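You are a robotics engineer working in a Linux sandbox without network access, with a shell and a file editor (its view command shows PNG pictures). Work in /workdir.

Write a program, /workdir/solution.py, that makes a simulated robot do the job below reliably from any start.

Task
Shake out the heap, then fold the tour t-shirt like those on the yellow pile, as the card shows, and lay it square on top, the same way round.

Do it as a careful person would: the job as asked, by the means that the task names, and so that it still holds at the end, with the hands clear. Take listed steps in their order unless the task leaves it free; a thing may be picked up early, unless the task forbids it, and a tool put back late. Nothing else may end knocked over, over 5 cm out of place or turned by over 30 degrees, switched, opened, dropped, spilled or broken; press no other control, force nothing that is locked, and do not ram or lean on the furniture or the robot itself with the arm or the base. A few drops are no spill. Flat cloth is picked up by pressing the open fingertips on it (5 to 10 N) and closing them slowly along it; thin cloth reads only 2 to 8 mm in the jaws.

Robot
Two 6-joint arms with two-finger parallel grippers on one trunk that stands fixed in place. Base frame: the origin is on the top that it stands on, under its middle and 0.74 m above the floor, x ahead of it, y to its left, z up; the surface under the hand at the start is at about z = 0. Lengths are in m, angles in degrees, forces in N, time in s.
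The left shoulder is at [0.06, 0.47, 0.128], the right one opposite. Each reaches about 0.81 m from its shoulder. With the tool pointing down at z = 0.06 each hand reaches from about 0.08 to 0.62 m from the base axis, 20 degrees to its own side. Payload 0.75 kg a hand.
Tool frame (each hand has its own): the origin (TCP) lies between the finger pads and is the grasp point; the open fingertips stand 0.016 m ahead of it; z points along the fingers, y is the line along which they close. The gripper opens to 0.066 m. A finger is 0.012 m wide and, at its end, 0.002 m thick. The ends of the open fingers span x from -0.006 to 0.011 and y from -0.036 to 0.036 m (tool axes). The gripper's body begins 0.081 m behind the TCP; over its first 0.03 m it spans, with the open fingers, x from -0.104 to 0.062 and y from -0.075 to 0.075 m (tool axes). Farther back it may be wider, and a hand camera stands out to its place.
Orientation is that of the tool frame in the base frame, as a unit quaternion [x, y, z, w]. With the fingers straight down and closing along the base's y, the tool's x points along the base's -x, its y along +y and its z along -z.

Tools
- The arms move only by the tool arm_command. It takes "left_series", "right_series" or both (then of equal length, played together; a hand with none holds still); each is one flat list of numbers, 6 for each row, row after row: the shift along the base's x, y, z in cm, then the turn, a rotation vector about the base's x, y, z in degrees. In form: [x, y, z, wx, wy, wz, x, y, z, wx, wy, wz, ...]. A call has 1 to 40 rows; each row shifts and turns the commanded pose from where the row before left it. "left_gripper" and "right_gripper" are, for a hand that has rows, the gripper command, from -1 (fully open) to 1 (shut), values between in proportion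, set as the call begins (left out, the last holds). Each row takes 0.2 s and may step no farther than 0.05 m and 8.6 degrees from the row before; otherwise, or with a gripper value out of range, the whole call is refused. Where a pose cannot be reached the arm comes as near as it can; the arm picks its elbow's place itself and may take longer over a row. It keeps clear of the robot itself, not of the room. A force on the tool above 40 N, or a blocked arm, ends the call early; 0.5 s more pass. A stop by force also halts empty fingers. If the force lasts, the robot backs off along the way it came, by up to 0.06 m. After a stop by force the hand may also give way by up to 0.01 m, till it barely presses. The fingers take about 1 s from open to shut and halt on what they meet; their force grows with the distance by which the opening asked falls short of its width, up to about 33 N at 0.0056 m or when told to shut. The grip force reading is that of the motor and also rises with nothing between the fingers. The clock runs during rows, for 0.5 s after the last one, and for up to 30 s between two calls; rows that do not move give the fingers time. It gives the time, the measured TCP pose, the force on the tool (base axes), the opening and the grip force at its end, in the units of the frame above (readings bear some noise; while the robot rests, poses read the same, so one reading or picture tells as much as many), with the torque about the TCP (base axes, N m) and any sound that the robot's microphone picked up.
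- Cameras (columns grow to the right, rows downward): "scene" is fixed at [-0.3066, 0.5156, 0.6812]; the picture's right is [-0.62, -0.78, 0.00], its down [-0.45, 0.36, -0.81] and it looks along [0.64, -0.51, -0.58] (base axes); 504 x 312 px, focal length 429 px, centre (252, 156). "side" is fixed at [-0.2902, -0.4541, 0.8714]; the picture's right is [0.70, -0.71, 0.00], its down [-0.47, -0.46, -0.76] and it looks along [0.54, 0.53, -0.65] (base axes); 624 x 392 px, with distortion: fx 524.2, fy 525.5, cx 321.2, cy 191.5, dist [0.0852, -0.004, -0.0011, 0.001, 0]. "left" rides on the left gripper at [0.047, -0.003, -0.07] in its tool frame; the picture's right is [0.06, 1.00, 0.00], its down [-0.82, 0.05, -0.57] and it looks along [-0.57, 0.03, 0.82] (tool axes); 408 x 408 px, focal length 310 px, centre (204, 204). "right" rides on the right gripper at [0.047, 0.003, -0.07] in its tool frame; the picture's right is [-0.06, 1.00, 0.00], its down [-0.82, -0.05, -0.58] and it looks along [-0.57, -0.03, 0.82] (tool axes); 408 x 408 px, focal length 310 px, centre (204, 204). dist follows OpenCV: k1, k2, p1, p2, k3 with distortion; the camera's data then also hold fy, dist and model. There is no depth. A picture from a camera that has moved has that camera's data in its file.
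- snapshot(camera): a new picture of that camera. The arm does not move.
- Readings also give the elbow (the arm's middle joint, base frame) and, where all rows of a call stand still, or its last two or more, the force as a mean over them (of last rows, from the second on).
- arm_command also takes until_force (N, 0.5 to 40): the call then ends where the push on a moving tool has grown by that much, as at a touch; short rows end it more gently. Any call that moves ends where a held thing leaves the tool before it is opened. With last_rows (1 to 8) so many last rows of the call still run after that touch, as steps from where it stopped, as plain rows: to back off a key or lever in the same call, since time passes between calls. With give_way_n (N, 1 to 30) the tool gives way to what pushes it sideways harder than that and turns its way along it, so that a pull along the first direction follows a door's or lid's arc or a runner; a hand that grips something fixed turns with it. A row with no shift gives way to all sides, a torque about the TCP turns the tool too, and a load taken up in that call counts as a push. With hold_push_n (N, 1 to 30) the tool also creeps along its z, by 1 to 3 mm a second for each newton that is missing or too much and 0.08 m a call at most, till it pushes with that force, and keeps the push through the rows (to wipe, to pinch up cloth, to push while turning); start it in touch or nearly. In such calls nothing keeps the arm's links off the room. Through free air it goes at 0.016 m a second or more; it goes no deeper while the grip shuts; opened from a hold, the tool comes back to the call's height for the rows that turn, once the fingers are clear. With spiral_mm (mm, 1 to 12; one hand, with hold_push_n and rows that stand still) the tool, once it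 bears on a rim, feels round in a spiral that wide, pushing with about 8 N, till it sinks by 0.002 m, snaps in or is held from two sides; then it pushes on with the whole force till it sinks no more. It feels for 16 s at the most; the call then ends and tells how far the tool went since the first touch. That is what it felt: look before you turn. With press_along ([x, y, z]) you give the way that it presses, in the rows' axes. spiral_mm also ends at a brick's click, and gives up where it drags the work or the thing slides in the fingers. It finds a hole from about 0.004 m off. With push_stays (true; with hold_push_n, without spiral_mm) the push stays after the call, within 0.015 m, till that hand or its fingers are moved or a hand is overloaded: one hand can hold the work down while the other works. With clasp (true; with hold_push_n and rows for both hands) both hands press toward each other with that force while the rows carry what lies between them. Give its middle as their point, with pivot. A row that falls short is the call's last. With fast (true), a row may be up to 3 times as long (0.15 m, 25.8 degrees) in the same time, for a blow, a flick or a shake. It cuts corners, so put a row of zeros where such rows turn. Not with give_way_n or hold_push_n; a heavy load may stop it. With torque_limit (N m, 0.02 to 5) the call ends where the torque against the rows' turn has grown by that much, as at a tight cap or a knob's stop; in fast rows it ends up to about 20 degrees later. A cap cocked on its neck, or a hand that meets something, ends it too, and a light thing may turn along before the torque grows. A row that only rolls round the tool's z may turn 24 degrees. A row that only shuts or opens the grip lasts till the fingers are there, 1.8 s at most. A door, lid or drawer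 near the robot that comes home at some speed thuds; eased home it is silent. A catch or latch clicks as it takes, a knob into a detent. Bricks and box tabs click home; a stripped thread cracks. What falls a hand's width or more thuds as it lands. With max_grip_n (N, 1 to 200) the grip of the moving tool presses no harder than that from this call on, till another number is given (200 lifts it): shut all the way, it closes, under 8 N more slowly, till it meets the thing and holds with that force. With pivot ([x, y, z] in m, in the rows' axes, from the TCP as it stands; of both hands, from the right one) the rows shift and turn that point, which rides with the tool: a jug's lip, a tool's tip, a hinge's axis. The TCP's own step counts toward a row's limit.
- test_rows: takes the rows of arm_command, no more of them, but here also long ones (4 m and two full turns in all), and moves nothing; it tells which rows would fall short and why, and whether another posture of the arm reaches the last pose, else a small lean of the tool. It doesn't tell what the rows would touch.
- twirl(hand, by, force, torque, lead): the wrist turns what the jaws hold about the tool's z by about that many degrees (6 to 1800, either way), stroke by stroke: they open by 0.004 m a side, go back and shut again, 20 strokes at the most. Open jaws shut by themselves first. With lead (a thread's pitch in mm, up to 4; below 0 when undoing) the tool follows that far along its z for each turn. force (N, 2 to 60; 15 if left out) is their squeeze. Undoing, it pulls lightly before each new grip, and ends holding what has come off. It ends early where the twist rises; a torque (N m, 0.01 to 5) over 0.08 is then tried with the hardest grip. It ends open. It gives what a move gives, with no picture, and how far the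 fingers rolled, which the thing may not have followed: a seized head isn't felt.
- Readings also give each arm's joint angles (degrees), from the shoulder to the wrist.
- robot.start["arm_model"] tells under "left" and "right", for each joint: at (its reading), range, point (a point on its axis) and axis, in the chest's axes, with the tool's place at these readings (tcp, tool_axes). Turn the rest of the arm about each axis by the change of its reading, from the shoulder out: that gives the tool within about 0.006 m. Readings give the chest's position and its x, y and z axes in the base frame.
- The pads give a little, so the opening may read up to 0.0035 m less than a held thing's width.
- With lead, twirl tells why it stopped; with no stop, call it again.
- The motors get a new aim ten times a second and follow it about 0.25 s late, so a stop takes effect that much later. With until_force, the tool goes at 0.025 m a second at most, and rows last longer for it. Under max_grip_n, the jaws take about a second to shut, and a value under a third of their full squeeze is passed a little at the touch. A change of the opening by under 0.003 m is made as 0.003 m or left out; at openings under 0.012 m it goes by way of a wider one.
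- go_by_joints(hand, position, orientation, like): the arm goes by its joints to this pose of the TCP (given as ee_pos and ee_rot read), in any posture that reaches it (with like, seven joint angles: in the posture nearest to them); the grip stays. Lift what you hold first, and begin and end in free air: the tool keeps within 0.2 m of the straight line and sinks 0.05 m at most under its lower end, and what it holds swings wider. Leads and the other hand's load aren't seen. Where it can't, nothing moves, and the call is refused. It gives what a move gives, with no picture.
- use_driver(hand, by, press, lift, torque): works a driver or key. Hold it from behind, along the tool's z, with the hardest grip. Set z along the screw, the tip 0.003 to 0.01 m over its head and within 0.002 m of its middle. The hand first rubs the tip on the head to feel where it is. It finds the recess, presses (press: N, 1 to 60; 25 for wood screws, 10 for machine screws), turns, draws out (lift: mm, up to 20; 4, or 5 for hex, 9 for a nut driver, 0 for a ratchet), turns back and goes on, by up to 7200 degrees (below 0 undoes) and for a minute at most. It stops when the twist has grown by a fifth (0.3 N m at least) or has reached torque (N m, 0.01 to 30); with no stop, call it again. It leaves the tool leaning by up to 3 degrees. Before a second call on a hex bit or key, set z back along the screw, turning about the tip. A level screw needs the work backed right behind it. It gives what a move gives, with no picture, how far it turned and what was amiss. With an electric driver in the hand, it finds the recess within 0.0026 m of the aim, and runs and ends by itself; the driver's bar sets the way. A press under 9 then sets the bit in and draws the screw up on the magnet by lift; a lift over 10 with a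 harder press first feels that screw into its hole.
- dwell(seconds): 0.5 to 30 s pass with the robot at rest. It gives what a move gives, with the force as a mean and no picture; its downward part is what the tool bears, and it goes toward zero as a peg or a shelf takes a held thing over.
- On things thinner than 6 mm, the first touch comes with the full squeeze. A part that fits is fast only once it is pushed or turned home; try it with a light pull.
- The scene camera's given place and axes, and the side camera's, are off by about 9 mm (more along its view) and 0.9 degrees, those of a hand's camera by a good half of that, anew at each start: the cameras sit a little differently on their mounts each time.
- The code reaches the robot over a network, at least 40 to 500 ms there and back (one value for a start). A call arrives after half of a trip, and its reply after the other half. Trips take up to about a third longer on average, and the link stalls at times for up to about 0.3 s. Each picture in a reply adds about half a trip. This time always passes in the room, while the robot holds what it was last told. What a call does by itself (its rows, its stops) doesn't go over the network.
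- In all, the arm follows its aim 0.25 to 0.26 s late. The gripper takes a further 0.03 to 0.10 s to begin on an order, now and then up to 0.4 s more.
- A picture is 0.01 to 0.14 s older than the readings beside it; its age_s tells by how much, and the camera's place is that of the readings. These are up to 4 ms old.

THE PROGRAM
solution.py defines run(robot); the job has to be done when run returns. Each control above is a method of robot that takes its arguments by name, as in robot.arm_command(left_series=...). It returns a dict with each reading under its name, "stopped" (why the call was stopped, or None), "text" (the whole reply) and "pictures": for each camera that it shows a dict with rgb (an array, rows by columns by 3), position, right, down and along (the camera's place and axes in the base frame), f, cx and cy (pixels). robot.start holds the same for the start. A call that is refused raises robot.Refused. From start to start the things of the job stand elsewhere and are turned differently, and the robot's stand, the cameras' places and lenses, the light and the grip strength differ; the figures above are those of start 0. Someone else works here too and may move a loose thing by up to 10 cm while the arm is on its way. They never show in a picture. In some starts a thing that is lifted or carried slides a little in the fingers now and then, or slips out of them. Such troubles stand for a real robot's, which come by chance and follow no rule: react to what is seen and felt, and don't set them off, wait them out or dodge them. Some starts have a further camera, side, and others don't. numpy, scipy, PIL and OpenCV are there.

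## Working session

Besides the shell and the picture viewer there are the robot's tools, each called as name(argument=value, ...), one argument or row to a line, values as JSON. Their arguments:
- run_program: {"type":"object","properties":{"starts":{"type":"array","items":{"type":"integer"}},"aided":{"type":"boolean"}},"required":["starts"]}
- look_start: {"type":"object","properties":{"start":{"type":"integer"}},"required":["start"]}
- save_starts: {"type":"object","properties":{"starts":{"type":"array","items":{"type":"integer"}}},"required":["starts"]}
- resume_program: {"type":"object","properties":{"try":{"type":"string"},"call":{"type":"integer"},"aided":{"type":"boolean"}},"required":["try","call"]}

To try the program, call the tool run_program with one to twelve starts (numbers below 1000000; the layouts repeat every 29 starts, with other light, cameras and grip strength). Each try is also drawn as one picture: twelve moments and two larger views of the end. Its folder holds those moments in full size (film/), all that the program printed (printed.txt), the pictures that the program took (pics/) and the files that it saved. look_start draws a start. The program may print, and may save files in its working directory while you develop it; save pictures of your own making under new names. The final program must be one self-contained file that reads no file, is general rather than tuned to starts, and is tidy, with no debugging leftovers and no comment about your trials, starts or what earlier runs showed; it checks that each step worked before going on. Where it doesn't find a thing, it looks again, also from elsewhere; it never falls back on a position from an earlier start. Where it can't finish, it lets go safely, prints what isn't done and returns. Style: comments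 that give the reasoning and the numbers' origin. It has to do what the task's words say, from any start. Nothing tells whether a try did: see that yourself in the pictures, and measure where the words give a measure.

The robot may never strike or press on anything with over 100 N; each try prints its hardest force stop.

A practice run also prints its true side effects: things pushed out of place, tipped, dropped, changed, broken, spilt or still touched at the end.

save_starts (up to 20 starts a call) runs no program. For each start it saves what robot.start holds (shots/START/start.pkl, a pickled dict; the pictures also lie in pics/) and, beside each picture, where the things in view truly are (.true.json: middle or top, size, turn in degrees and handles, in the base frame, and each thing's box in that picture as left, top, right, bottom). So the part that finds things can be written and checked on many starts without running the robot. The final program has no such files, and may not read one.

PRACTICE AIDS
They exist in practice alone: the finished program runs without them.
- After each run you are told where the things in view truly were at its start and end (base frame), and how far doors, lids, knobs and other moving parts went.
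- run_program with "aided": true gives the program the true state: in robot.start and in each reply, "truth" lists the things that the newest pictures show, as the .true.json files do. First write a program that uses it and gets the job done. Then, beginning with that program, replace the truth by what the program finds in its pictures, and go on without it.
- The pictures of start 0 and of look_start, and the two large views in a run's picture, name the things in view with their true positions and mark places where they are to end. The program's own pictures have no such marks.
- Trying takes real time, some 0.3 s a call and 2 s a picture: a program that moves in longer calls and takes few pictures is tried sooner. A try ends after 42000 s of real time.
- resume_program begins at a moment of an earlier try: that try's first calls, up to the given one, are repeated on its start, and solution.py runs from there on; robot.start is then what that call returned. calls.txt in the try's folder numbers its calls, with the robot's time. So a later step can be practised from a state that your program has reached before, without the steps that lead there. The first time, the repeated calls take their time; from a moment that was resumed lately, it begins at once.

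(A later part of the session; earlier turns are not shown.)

```bash
cd /workdir; ls; wc -l src/*
```

```text
dev
old
pics
runs
shots
solution.py
src
src_B
src_C
src_D
src_E
src_E0
src_F
src_scoop
st
start0
view
  173 src/10_kin.py
  242 src/20_cam.py
  223 src/30_arms.py
  253 src/40_see.py
   76 src/50_table.py
  231 src/60_hands.py
  129 src/70_job.py
  288 src/72_spread.py
  119 src/74_fold.py
   98 src/76_stack.py
   42 src/78_run.py
 1874 total
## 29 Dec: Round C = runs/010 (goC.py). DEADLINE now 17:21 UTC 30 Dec
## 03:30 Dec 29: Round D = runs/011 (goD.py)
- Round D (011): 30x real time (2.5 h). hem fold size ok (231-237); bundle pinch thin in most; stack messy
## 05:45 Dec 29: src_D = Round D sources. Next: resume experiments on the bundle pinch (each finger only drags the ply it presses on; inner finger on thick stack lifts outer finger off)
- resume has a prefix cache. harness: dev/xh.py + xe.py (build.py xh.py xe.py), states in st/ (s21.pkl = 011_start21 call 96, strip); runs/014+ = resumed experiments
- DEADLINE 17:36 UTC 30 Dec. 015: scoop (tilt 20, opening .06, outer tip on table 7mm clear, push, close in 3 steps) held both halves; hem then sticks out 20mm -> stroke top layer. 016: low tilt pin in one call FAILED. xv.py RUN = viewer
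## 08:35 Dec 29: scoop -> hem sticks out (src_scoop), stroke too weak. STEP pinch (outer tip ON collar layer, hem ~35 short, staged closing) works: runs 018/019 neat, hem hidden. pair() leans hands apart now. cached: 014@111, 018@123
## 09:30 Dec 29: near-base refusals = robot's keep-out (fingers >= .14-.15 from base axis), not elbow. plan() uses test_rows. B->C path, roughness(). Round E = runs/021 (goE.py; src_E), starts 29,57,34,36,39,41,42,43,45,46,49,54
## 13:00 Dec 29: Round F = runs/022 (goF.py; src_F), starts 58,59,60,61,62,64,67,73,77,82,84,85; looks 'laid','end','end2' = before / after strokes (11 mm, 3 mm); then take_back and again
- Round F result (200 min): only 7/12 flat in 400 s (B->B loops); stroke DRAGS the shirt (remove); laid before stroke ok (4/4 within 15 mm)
```

```bash
cd /workdir; cat src/70_job.py src/72_spread.py
```

```text
# --------------------------------------------------------------------- job

# Poses from which the two hand cameras together see all of the table between pile, card and edge.
LOOK = {"left": place((0.37, 0.31, 0.49), 38, -9, -162), "right": place((0.18, -0.04, 0.48), 48, 24, 148)}
LEFT_LOOK = place((0.22, 0.26, 0.55), 46, -18, -153)      # the most that the left one sees alone
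PARK = {"left": place((0.35, 0.42, 0.3), roll=-90), "right": place((0.28, -0.33, 0.3), roll=90)}
# Views of the table with much lean and roll between them, which the calibration needs.
SURVEY = {"left": [place((0.3, 0.3, 0.25), -20), place((0.33, 0.1, 0.22), -10), place((0.33, 0.1, 0.22), roll=-80),
                   place((0.2, 0.2, 0.42), 30, 0, -165), place((0.45, 0.44, 0.42), 35, 0, -165), LOOK["left"]],
          "right": [place((0.3, -0.35, 0.25), -20), place((0.3, -0.2, 0.22), -10), place((0.3, -0.2, 0.22), roll=80),
                    place((0.33, -0.17, 0.42), 30, 0, 165), place((0.1, -0.22, 0.42), 30, 0, 165), LOOK["right"]]}
MOST_SECONDS = 900      # three times as long as the job takes


class Job:
    """The robot's arms, eyes and hands, and what they have found on the table."""

    def __init__(self, robot):
        self.arms = Arms(robot)
        self.eyes, self.hands = Eyes(self.arms), Hands(self.arms)
        self.table = None
        self.undone = "the shirt is neither spread, folded nor on the pile"
        self.last_look = None, []       # the arms' reply at the last look, and its pictures

    def check_time(self):
        if self.arms.reply["time_s"] > MOST_SECONDS:
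            raise TimeoutError("the time that was set for the job is up")

    def tour(self):
        """Pictures of the whole table by the hand cameras."""
        pictures = []
        for poses in zip(*SURVEY.values()):
            self.arms.go(dict(zip(HANDS, poses)), {h: FULL_OPENING for h in HANDS})
            pictures += self.eyes.snap(*HANDS)
        return pictures

    def survey(self):
        """Calibrate, and find the pile, the card and the free table."""
        pictures, fixed = self.tour(), self.eyes.snap(*self.eyes.fixed)
        calibration = Calibration(self.arms.calibration.errors)
        matches, miss = calibration.fit([calibration.correct(p) for p in pictures + fixed])
        if matches < 200 or miss > CELL:
            raise Trouble("the cameras do not agree on the table")
        self.arms.calibration = calibration
        self.arms.update_poses()
        self.eyes.learn_wood(pictures + fixed)
        top = self.eyes.top(pictures)
        # The pile covers more of the table than the heap does, and shows its print.
        places = [GRID[mask].mean(axis=0) for mask in patches(top.yellow) if area(mask) > 0.015]
        self.table = Table(self.find_pile(places), top)
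        self.arms.room = self.table.room

    def find_pile(self, places):
        """Look at each place from two sides, and from two more if need be."""
        for xy in places:
            pictures = []
            for picture in self.views_of(xy):
                pictures.append(picture)
                try:
                    pile = Pile(self.eyes, pictures)
                except Trouble:
                    continue
                if 0.8 * SHIRT_LENGTH < 2 * pile.length < 1.2 * SHIRT_LENGTH:
                    return pile
        raise Trouble("the pile is not found")

    def check_pile(self):
        """Whether the pile's own print shows; if that has moved, the pile is measured again."""
        old = self.table.pile
        pictures, label = self.print_near(old.lie.origin)
        if label is None or abs(label[2] - old.height) > 0.008:
            return False
        if length(label - old.label) > 0.01:
            pile = Pile(self.eyes, pictures)
            # Where the shirt touches the pile they look like one, and only the print's shift is known.
            if max(abs(pile.width - old.width), abs(pile.length - old.length)) > 0.01:
                pile.width, pile.length = old.width, old.length
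                pile.lie = Lie(old.lie.origin + (label - old.label)[:2], old.lie.way)
            self.table = Table(pile, self.table.top)
            self.arms.room = self.table.room
        return True

    def print_near(self, xy):
        """Pictures of a place, and the middle of the print that they show there, or None."""
        pictures = []
        for picture in self.views_of(xy):
            pictures.append(picture)
            label = Pile.find_label(self.eyes, pictures)
            if label is not None:
                break
        return pictures, label

    def beside_pile(self, pictures, z=0.003):
        """The largest piece of cloth that the pictures show beside the pile, or None; a scrap does not count."""
        top = self.eyes.top(pictures, z)
        found = patches(top.yellow & ~self.table.pile.mask(0.015))
        return Patch(found[0], top) if found and area(found[0]) > 0.002 else None

    def shirt_in(self, pictures, z=0.003):
        patch = self.beside_pile(pictures, z)
        if patch is None:
            raise Trouble("the shirt is not in sight")
        return patch

    def overview(self):
        """Let go and take pictures from above, unless nothing has moved since the last ones."""
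        if self.last_look[0] is not self.arms.reply:
            self.hands.let_go()
            self.arms.go(LOOK, {h: FULL_OPENING for h in HANDS})
            self.last_look = self.arms.reply, self.eyes.snap(*HANDS)
        return self.last_look[1]

    def look(self, z=0.003):
        """The shirt, whose edges lie at about the height z, as seen from above or else from all round."""
        return self.beside_pile(self.overview(), z) or self.shirt_in(self.tour(), z)

    def look_past_right_hand(self):
        """Let go with the left hand only, and look at the shirt with its camera."""
        self.hands.let_go(["left"])
        self.arms.go({"left": LEFT_LOOK}, {"left": FULL_OPENING})
        return self.shirt_in(self.eyes.snap("left", *self.eyes.fixed))

    def views_of(self, xy):
        """Pictures of a place on the pile by the right hand's camera, from one side after the other."""
        self.hands.let_go()
        for shift in ((0.08, 0.02), (-0.06, 0.0), (0.02, 0.08), (0.06, -0.06)):
            pose = viewing("right", at(xy + shift, 0.38), at(xy, 0.04), 160)
            self.arms.go({"left": PARK["left"], "right": pose}, {"right": FULL_OPENING})
            yield self.eyes.snap("right")[0]
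# --------------------------------------------------------------- spreading

# Of each side of the shirt, the right hand takes the hem corner and the left hand the sleeve tip.
CORNER = {"right": HEM, "left": SLEEVE}
OUTWARD = {"right": toward(-45), "left": toward(13)}
# Laying down by two hands, row by row: the share of the way that is made, and the height as a share
# of the hanging length. The hands come straight down till the cloth's lower end lies on the table,
# and then go forward about as fast as they sink, so that it is neither dragged nor piled up.
LAYING = np.array([[0, 1.16], [0, 1.065], [0, 0.97], [0, 0.87], [0, 0.775], [0.083, 0.715], [0.167, 0.655],
                   [0.25, 0.59], [0.333, 0.53], [0.417, 0.47], [0.5, 0.41], [0.583, 0.355], [0.667, 0.305],
                   [0.75, 0.25], [0.833, 0.195], [0.917, 0.145], [1, 0.09], [1, 0.025]])
DIAGONAL = length(SLEEVE + HEM * (1, -1))       # from a sleeve's tip to the opposite hem corner: no line is longer
WHOLE_TRAIL = DIAGONAL - 2 * CORNER_GRIP - 0.036      # hems and cuffs curl, which takes some 3 cm off
CUFF = length(SLEEVE - (0.218, 0.272))
SIDE_TILT = 0.07
TRAIL_VIEW = viewing("right", np.array([0.32, -0.14, 0.28]), np.array([0.33, 0.03, 0]), -35)


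def open_share(patch):
    return area(patch.mask) / cv2.contourArea(SHIRT.corners.astype(np.float32))


def cuff_step(patch, frame):
    """The steepest step in how far cloth reaches back from the hands' line, positive if it falls off to the right."""
    u, v = frame.local(patch.points).T
    reach = np.array([np.max(-u[abs(v - s) < 0.004], initial=0) for s in np.arange(-0.23, 0.201, 0.005)])
    # Steps are taken over 5 cm. The free sleeve lies 0.25 to 0.33 m back; steps nearer to the hands are pleats.
    steps = (reach[10:] - reach[:-10]) * (np.maximum(reach[10:], reach[:-10]) > 0.21)
    return steps[abs(steps).argmax()]


class Spread:
    """What is seen of the shirt: how its flat part lies, and how well its corners show."""

    def __init__(self, patch, guess=None):
        self.patch = patch
        self.lie = SHIRT.refined(guess, patch) if guess else SHIRT.fitted(patch, range(0, 360, 4))
        self.misses = SHIRT.misses(self.lie, patch)[0]
        self.matched = SHIRT.matched(self.lie, patch)
        # Doubled along any one line, the shirt still covers more than half of its area.
        self.recognised = open_share(patch) > 0.52
        inked = ~patch.top.yellow & patch.mask & (length(GRID - self.lie.place(PRINT)) < 0.07)
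        self.face_up = area(inked) > 0.002      # the disc covers 0.005 square metres
        self.due = {(h, side): self.lie.place(CORNER[h] * (side, 1)) for h in HANDS for side in (1, -1)}
        self.tips, self.showing = {}, {}
        for (hand, side), due in self.due.items():
            # A corner shows from 0 to 1, by how near its place and how square the tip is that stands for it.
            tip = patch.tip_toward(self.lie.axes @ (OUTWARD[hand] * (side, 1)), due, 0.09)
            self.tips[hand, side] = due if tip is None else tip
            self.showing[hand, side] = 0 if tip is None else np.exp(-(length(tip - due) / 0.06)**2) * patch.squareness(tip)

    def worth(self, side):
        """How well a side shows; a hem corner that is not the true one does more harm than such a sleeve tip."""
        return self.showing["right", side] * np.sqrt(self.showing["left", side])

    def miss_near(self, uv, within):
        """How far the cloth's edge is from the pattern's, on average round a place of the pattern."""
        return self.misses[length(SHIRT.points - uv) < within].mean()

    def roughness(self):
        """The worst fault, in units of what folding still smooths out: a pleat, a tucked collar or hem, a slack corner."""
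        # Its blurred rim makes a quite flat shirt look 4 % larger than the pattern.
        return max((1.04 - open_share(self.patch)) / 0.065,
                   self.miss_near((0, SHIRT_LENGTH), 0.13) / 0.013, self.miss_near((0, 0), 0.1) / 0.008,
                   *(length(self.tips[key] - due) / 0.032 if self.showing[key] else np.inf for key, due in self.due.items()))

    def spot(self, hand, side, line=None):
        tip = self.tips[hand, side]
        return corner_spot(tip, self.patch.outward_at(tip), line)


class Spreader:
    """Gets the shirt from a heap to lying flat and face down.

    Whatever a hanging cloth is held by, a corner hangs lowest. So one hand finds the ends of a
    diagonal; laid down by these the shirt shows a whole side, and laid down by that it is flat.
    """

    def __init__(self, job):
        self.job, self.arms, self.hands = job, job.arms, job.hands
        self.laid = []      # where the hands were when they last laid the shirt down
        self.lays = 0           # by a side, since the shirt last hung from one hand
        self.before = []        # its roughness before each of those by the side that is held now
        self.misses = 0         # pinches that missed in a row

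    def free_x(self, y, gap):
        """How far ahead a thing may be at y if it is to keep this gap from the card."""
        xs = np.arange(0.36, 0.62, 0.005)
        blocked = sample(self.job.table.space, np.c_[xs, np.full(len(xs), y)]) < 0
        return (xs[blocked.argmax()] if blocked.any() else xs[-1]) - gap

    def trail(self, hanging):
        """Hang the shirt from the left hand, shake it and lay it toward +y; returns a spot at its loose end."""
        first = np.array([min(0.33, self.free_x(0, 0.16)), -0.05])
        way = np.array([0.03, hanging + 0.06])      # longer than the cloth, which draws it straight
        roll = np.clip(self.arms.pose["left"][5], -120, 0)
        move = self.arms.move().by(UP * 0.07, ["left"], CALM)
        move.to({"left": place(at(first, 0.605), 40, 0, roll), "right": PARK["right"]})
        for _ in range(2):
            move.by(-UP * 0.13, ["left"], rows=1).by(UP * 0.13, ["left"], rows=1)
        move.wait(2 * ROW).to({"left": place(at(first + 0.08 * way, hanging - 0.03), 30, 0, roll)})
        move.to({"left": place(at(first + 0.5 * way, hanging / 2), 0, 0, roll)})
        move.to({"left": at(first + 0.87 * way, 0.07), "right": TRAIL_VIEW})
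        move.to({"left": at(first + way, 0.035)}, CALM).run()
        self.hands.check("left")
        self.laid = [self.arms.pose["left"][:2]]
        cloth = self.job.shirt_in(self.job.eyes.snap("right"))
        tip = cloth.farthest_from(self.laid[0])
        return corner_spot(tip, cloth.outward_at(tip))

    def took(self, spots):
        """Pinch the spots if they are in reach."""
        if self.hands.plan(spots) is None:
            return False
        self.hands.pinch(spots)
        return True

    def shake_out(self, height):
        """Take the heap in the middle with wide open fingers; held there, it hangs some 0.4 m long."""
        heap = self.job.look()
        depth = distance_to(~heap.mask)[heap.mask]
        inner = heap.points[depth > depth.max() / 2]
        for xy in inner[np.argsort(length(inner - heap.centre))][::100]:
            if self.took({"left": Spot(xy - (FULL_OPENING / 2, 0), 0, FULL_OPENING, range(-30, 31, 15), height)}):
                return self.trail(0.42)
        raise Trouble("the heap is out of reach")

    def take_back(self):
        """Lift a badly laid shirt off the pile by the part that lies nearest to the left arm."""
        pile = self.job.table.pile
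        spots = [Spot(pile.lie.place((u, v)), pile.lie.way, 0.05, range(-90, 91, 15), pile.height + PRESS)
                 for u in (-0.05, 0, 0.05) for v in (0.04, 0, -0.04)]
        self.hands.let_go()
        for spot in sorted(spots, key=lambda s: length(s.inner - SHOULDER["left"][:2])):
            if self.took({"left": spot}):
                self.arms.move().by(UP * 0.35, ["left"], CALM).run()
                return self.trail(0.45)
        raise Trouble("the shirt on the pile is out of reach")

    def stretch(self, spot, least=WHOLE_TRAIL):
        """Go from one lowest corner to the next till the trail is a diagonal, and lay the shirt down by its ends."""
        self.job.check_time()
        self.lays, self.before = 0, []
        for tries_left in (2, 1, 0):
            self.hands.let_go()
            self.hands.pinch({"left": spot})
            spot = self.trail(DIAGONAL - CORNER_GRIP)
            if (length(spot.inner - self.laid[0]) > least or not tries_left) and self.took({"right": spot}):
                self.lay_by_ends()
                return self.go_on_from_ends()
            least = WHOLE_TRAIL

    def stretch_from_sleeve(self, spot):
        """From a sleeve the opposite hem corner hangs lowest, even if the sleeve's tip is folded in."""
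        self.stretch(spot, WHOLE_TRAIL - 0.035)

    def hang(self, span, depth, squared):
        """Hang the shirt, depth long, from both hands and shake it."""
        hands = self.hands
        high, line = np.array([0.32, 0.11 if squared else 0.15]), hands.held["left"] - hands.held["right"]
        move = self.arms.move().by(UP * 0.07, speed=CALM)
        move.to(hands.pair((high + hands.held["right"] + line / 2) / 2, 88 + wrap(heading(line) - 88) / 3,
                           min(span, length(line)), 0.6 * depth, squared=squared))
        move.to(hands.pair(high, 88, span, 1.14 * depth, squared=squared))
        for _ in range(2):
            move.by(-UP * 0.1, rows=1).by(UP * 0.1, rows=1)
        move.wait(3 * ROW).run()
        hands.check(*HANDS)

    def lay(self, span, depth, first, last, squared):
        """Lay the hanging shirt down; first and last are the middle between the hands and their line's heading."""
        move = self.arms.move()
        for k, (made, height) in enumerate(LAYING):
            turned = min(made * (2.5 - 1.5 * made), 1)      # the line is straight before much cloth is down
            x, y, way = np.add(first, np.subtract(last, first) * (made, made, turned))
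            # A sleeve sticks out farther than a hem corner, so the left hand is the higher one.
            tilt = SIDE_TILT * min(height, 1) * squared
            move.to(self.hands.pair(np.array([x, y]), way, span, height * depth + (0.07 - SIDE_TILT) * min(height, 1) * squared / 2, tilt, squared=squared),
                    rows=1 if k else 5)
        move.run()
        self.hands.check(*HANDS)
        self.laid = [self.arms.pose[h][:2] for h in HANDS]

    def lay_by_ends(self):
        """Lay the shirt down toward the card by the ends of a diagonal."""
        held = self.hands.held
        span = min(length(held["left"] - held["right"]) + 0.015, DIAGONAL - 2 * CORNER_GRIP)
        last = np.array([min(0.42, self.free_x(-0.05, 0.085)), -0.05]) + span / 2 * toward(82)
        self.hang(span, 0.33, 0)
        self.lay(span, 0.33, (0.16, 0.14, 78), (*last, 82), 0)

    def go_on_from_ends(self):
        """Laid down by a diagonal, the shirt shows its free sleeve, whose cuff faces the hem corner that is held."""
        patch, (left, right) = self.job.look_past_right_hand(), self.laid
        frame = Lie((left + right) / 2, heading(left - right))
        step = cuff_step(patch, frame)

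        def farthest_back(slant, line=None):
            tip = patch.tip_toward(frame.axes @ toward(180 + slant))
            return corner_spot(tip, patch.outward_at(tip), line)

        if step > 0.85 * CUFF:
            # The right hand has the hem corner and keeps it; with the free sleeve, that makes a side.
            spots = {"left": farthest_back(22, heading(farthest_back(22).inner - right)), "right": Spot(right, 0, 0, [])}
            if self.took({"left": bound_for(spots, self.side_ends())["left"]}):
                self.lay_by_side()
        elif step < -0.65 * CUFF:
            # The ends are the wrong way round for that.
            self.stretch_from_sleeve(farthest_back(-40))
        else:
            self.stretch(farthest_back(0))

    def side_ends(self):
        """Where the fingertips are when the shirt has been laid out by its far side."""
        return {h: self.job.table.layout.place(CORNER[h] - CORNER_GRIP * OUTWARD[h]) for h in HANDS}

    def side_spots(self, seen, side):
        line = heading(seen.tips["left", side] - seen.tips["right", side])
        return bound_for({h: seen.spot(h, side, line) for h in HANDS}, self.side_ends())

    def lay_by_side(self):
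        """Lay the shirt out by a side, drawing up to 2 cm of slack out of it."""
        ends, held = self.side_ends(), self.hands.held
        line, depth = ends["left"] - ends["right"], SLEEVE[0] + HEM[0]
        span = min(length(held["left"] - held["right"]) + 0.02, length(line) + 0.006)
        self.hang(span, depth, 1)
        self.lay(span, depth, (0.04, 0.12, 104), (*(ends["right"] + line / 2), heading(line)), 1)
        self.hands.let_go(sweep=at(0.03 * toward(-15), 0))

    def by_a_side(self, seen):
        """The side that is held ends as side 1, so the shirt turns over when it is held by side -1."""
        # That is wanted when the print is up. It also helps when two lays have gained
        # little, since a pleat at a corner is taken up again with each pinch of that corner.
        rough = min(seen.roughness(), 3)
        stuck = len(self.before) > 1 and rough > 0.8 * self.before[-2]
        wanted = -1 if seen.face_up or stuck else 1
        for side in sorted((1, -1), key=lambda s: -seen.worth(s) * ((3 if stuck else 1.7) if s == wanted else 1)):
            if self.lays < 8 and seen.worth(side) > 0.3 and self.took(self.side_spots(seen, side)):
                self.lays, self.before = self.lays + 1, self.before + [rough] if side == 1 else []
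                self.lay_by_side()
                return True
        return False

    def by_a_sleeve(self, seen):
        for side in sorted((1, -1), key=lambda s: -seen.showing["left", s]):
            spot = seen.spot("left", side)
            if seen.showing["left", side] > 0.4 and self.hands.plan({"left": spot}):
                self.stretch_from_sleeve(spot)
                return True
        return False

    def by_a_tip(self, patch):
        """What lies farthest from where the shirt was last held is a corner."""
        held = np.linspace(self.laid[0], self.laid[-1], 20)
        for tip in patch.edge[np.argsort(-cKDTree(held).query(patch.edge)[0])][:200:20]:
            spot = corner_spot(tip, patch.outward_at(tip))
            if self.hands.plan({"left": spot}):
                self.stretch(spot)
                return True
        return False

    def ready(self, seen):
        """Whether the shirt lies flat and face down where it can be folded; each further lay lowers the demand a little."""
        return (seen.roughness() < np.clip(0.84 + 0.08 * self.lays, 1, 1.3) and not seen.face_up
                and abs(wrap(seen.lie.way - self.job.table.layout.way)) < 15)

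    def step(self, seen):
        """One step toward flat, by the shortest way that what is seen allows and that has not just failed."""
        if seen.recognised and self.misses < 2 and (self.by_a_side(seen) or self.by_a_sleeve(seen)):
            return
        if not (self.laid and self.misses == 0 and self.by_a_tip(seen.patch)):
            # The heap is some 7 cm high and covers a sixth of the shirt's area; each pinch that misses goes deeper.
            heights = (0.05, 0.03, 0.012) if open_share(seen.patch) < 0.21 else (0.012, 0.004, 0.0)
            self.stretch(retried(self.shake_out, heights))

    def spread(self):
        """Go on till the shirt has been laid down ready for folding; returns how it lies."""
        while True:
            seen = Spread(self.job.look())
            if self.laid and self.ready(seen):
                self.laid, self.lays, self.before = [], 0, []
                return seen.lie
            self.job.check_time()
            try:
                self.step(seen)
                self.misses = 0
            except Missed:
                self.misses += 1
```

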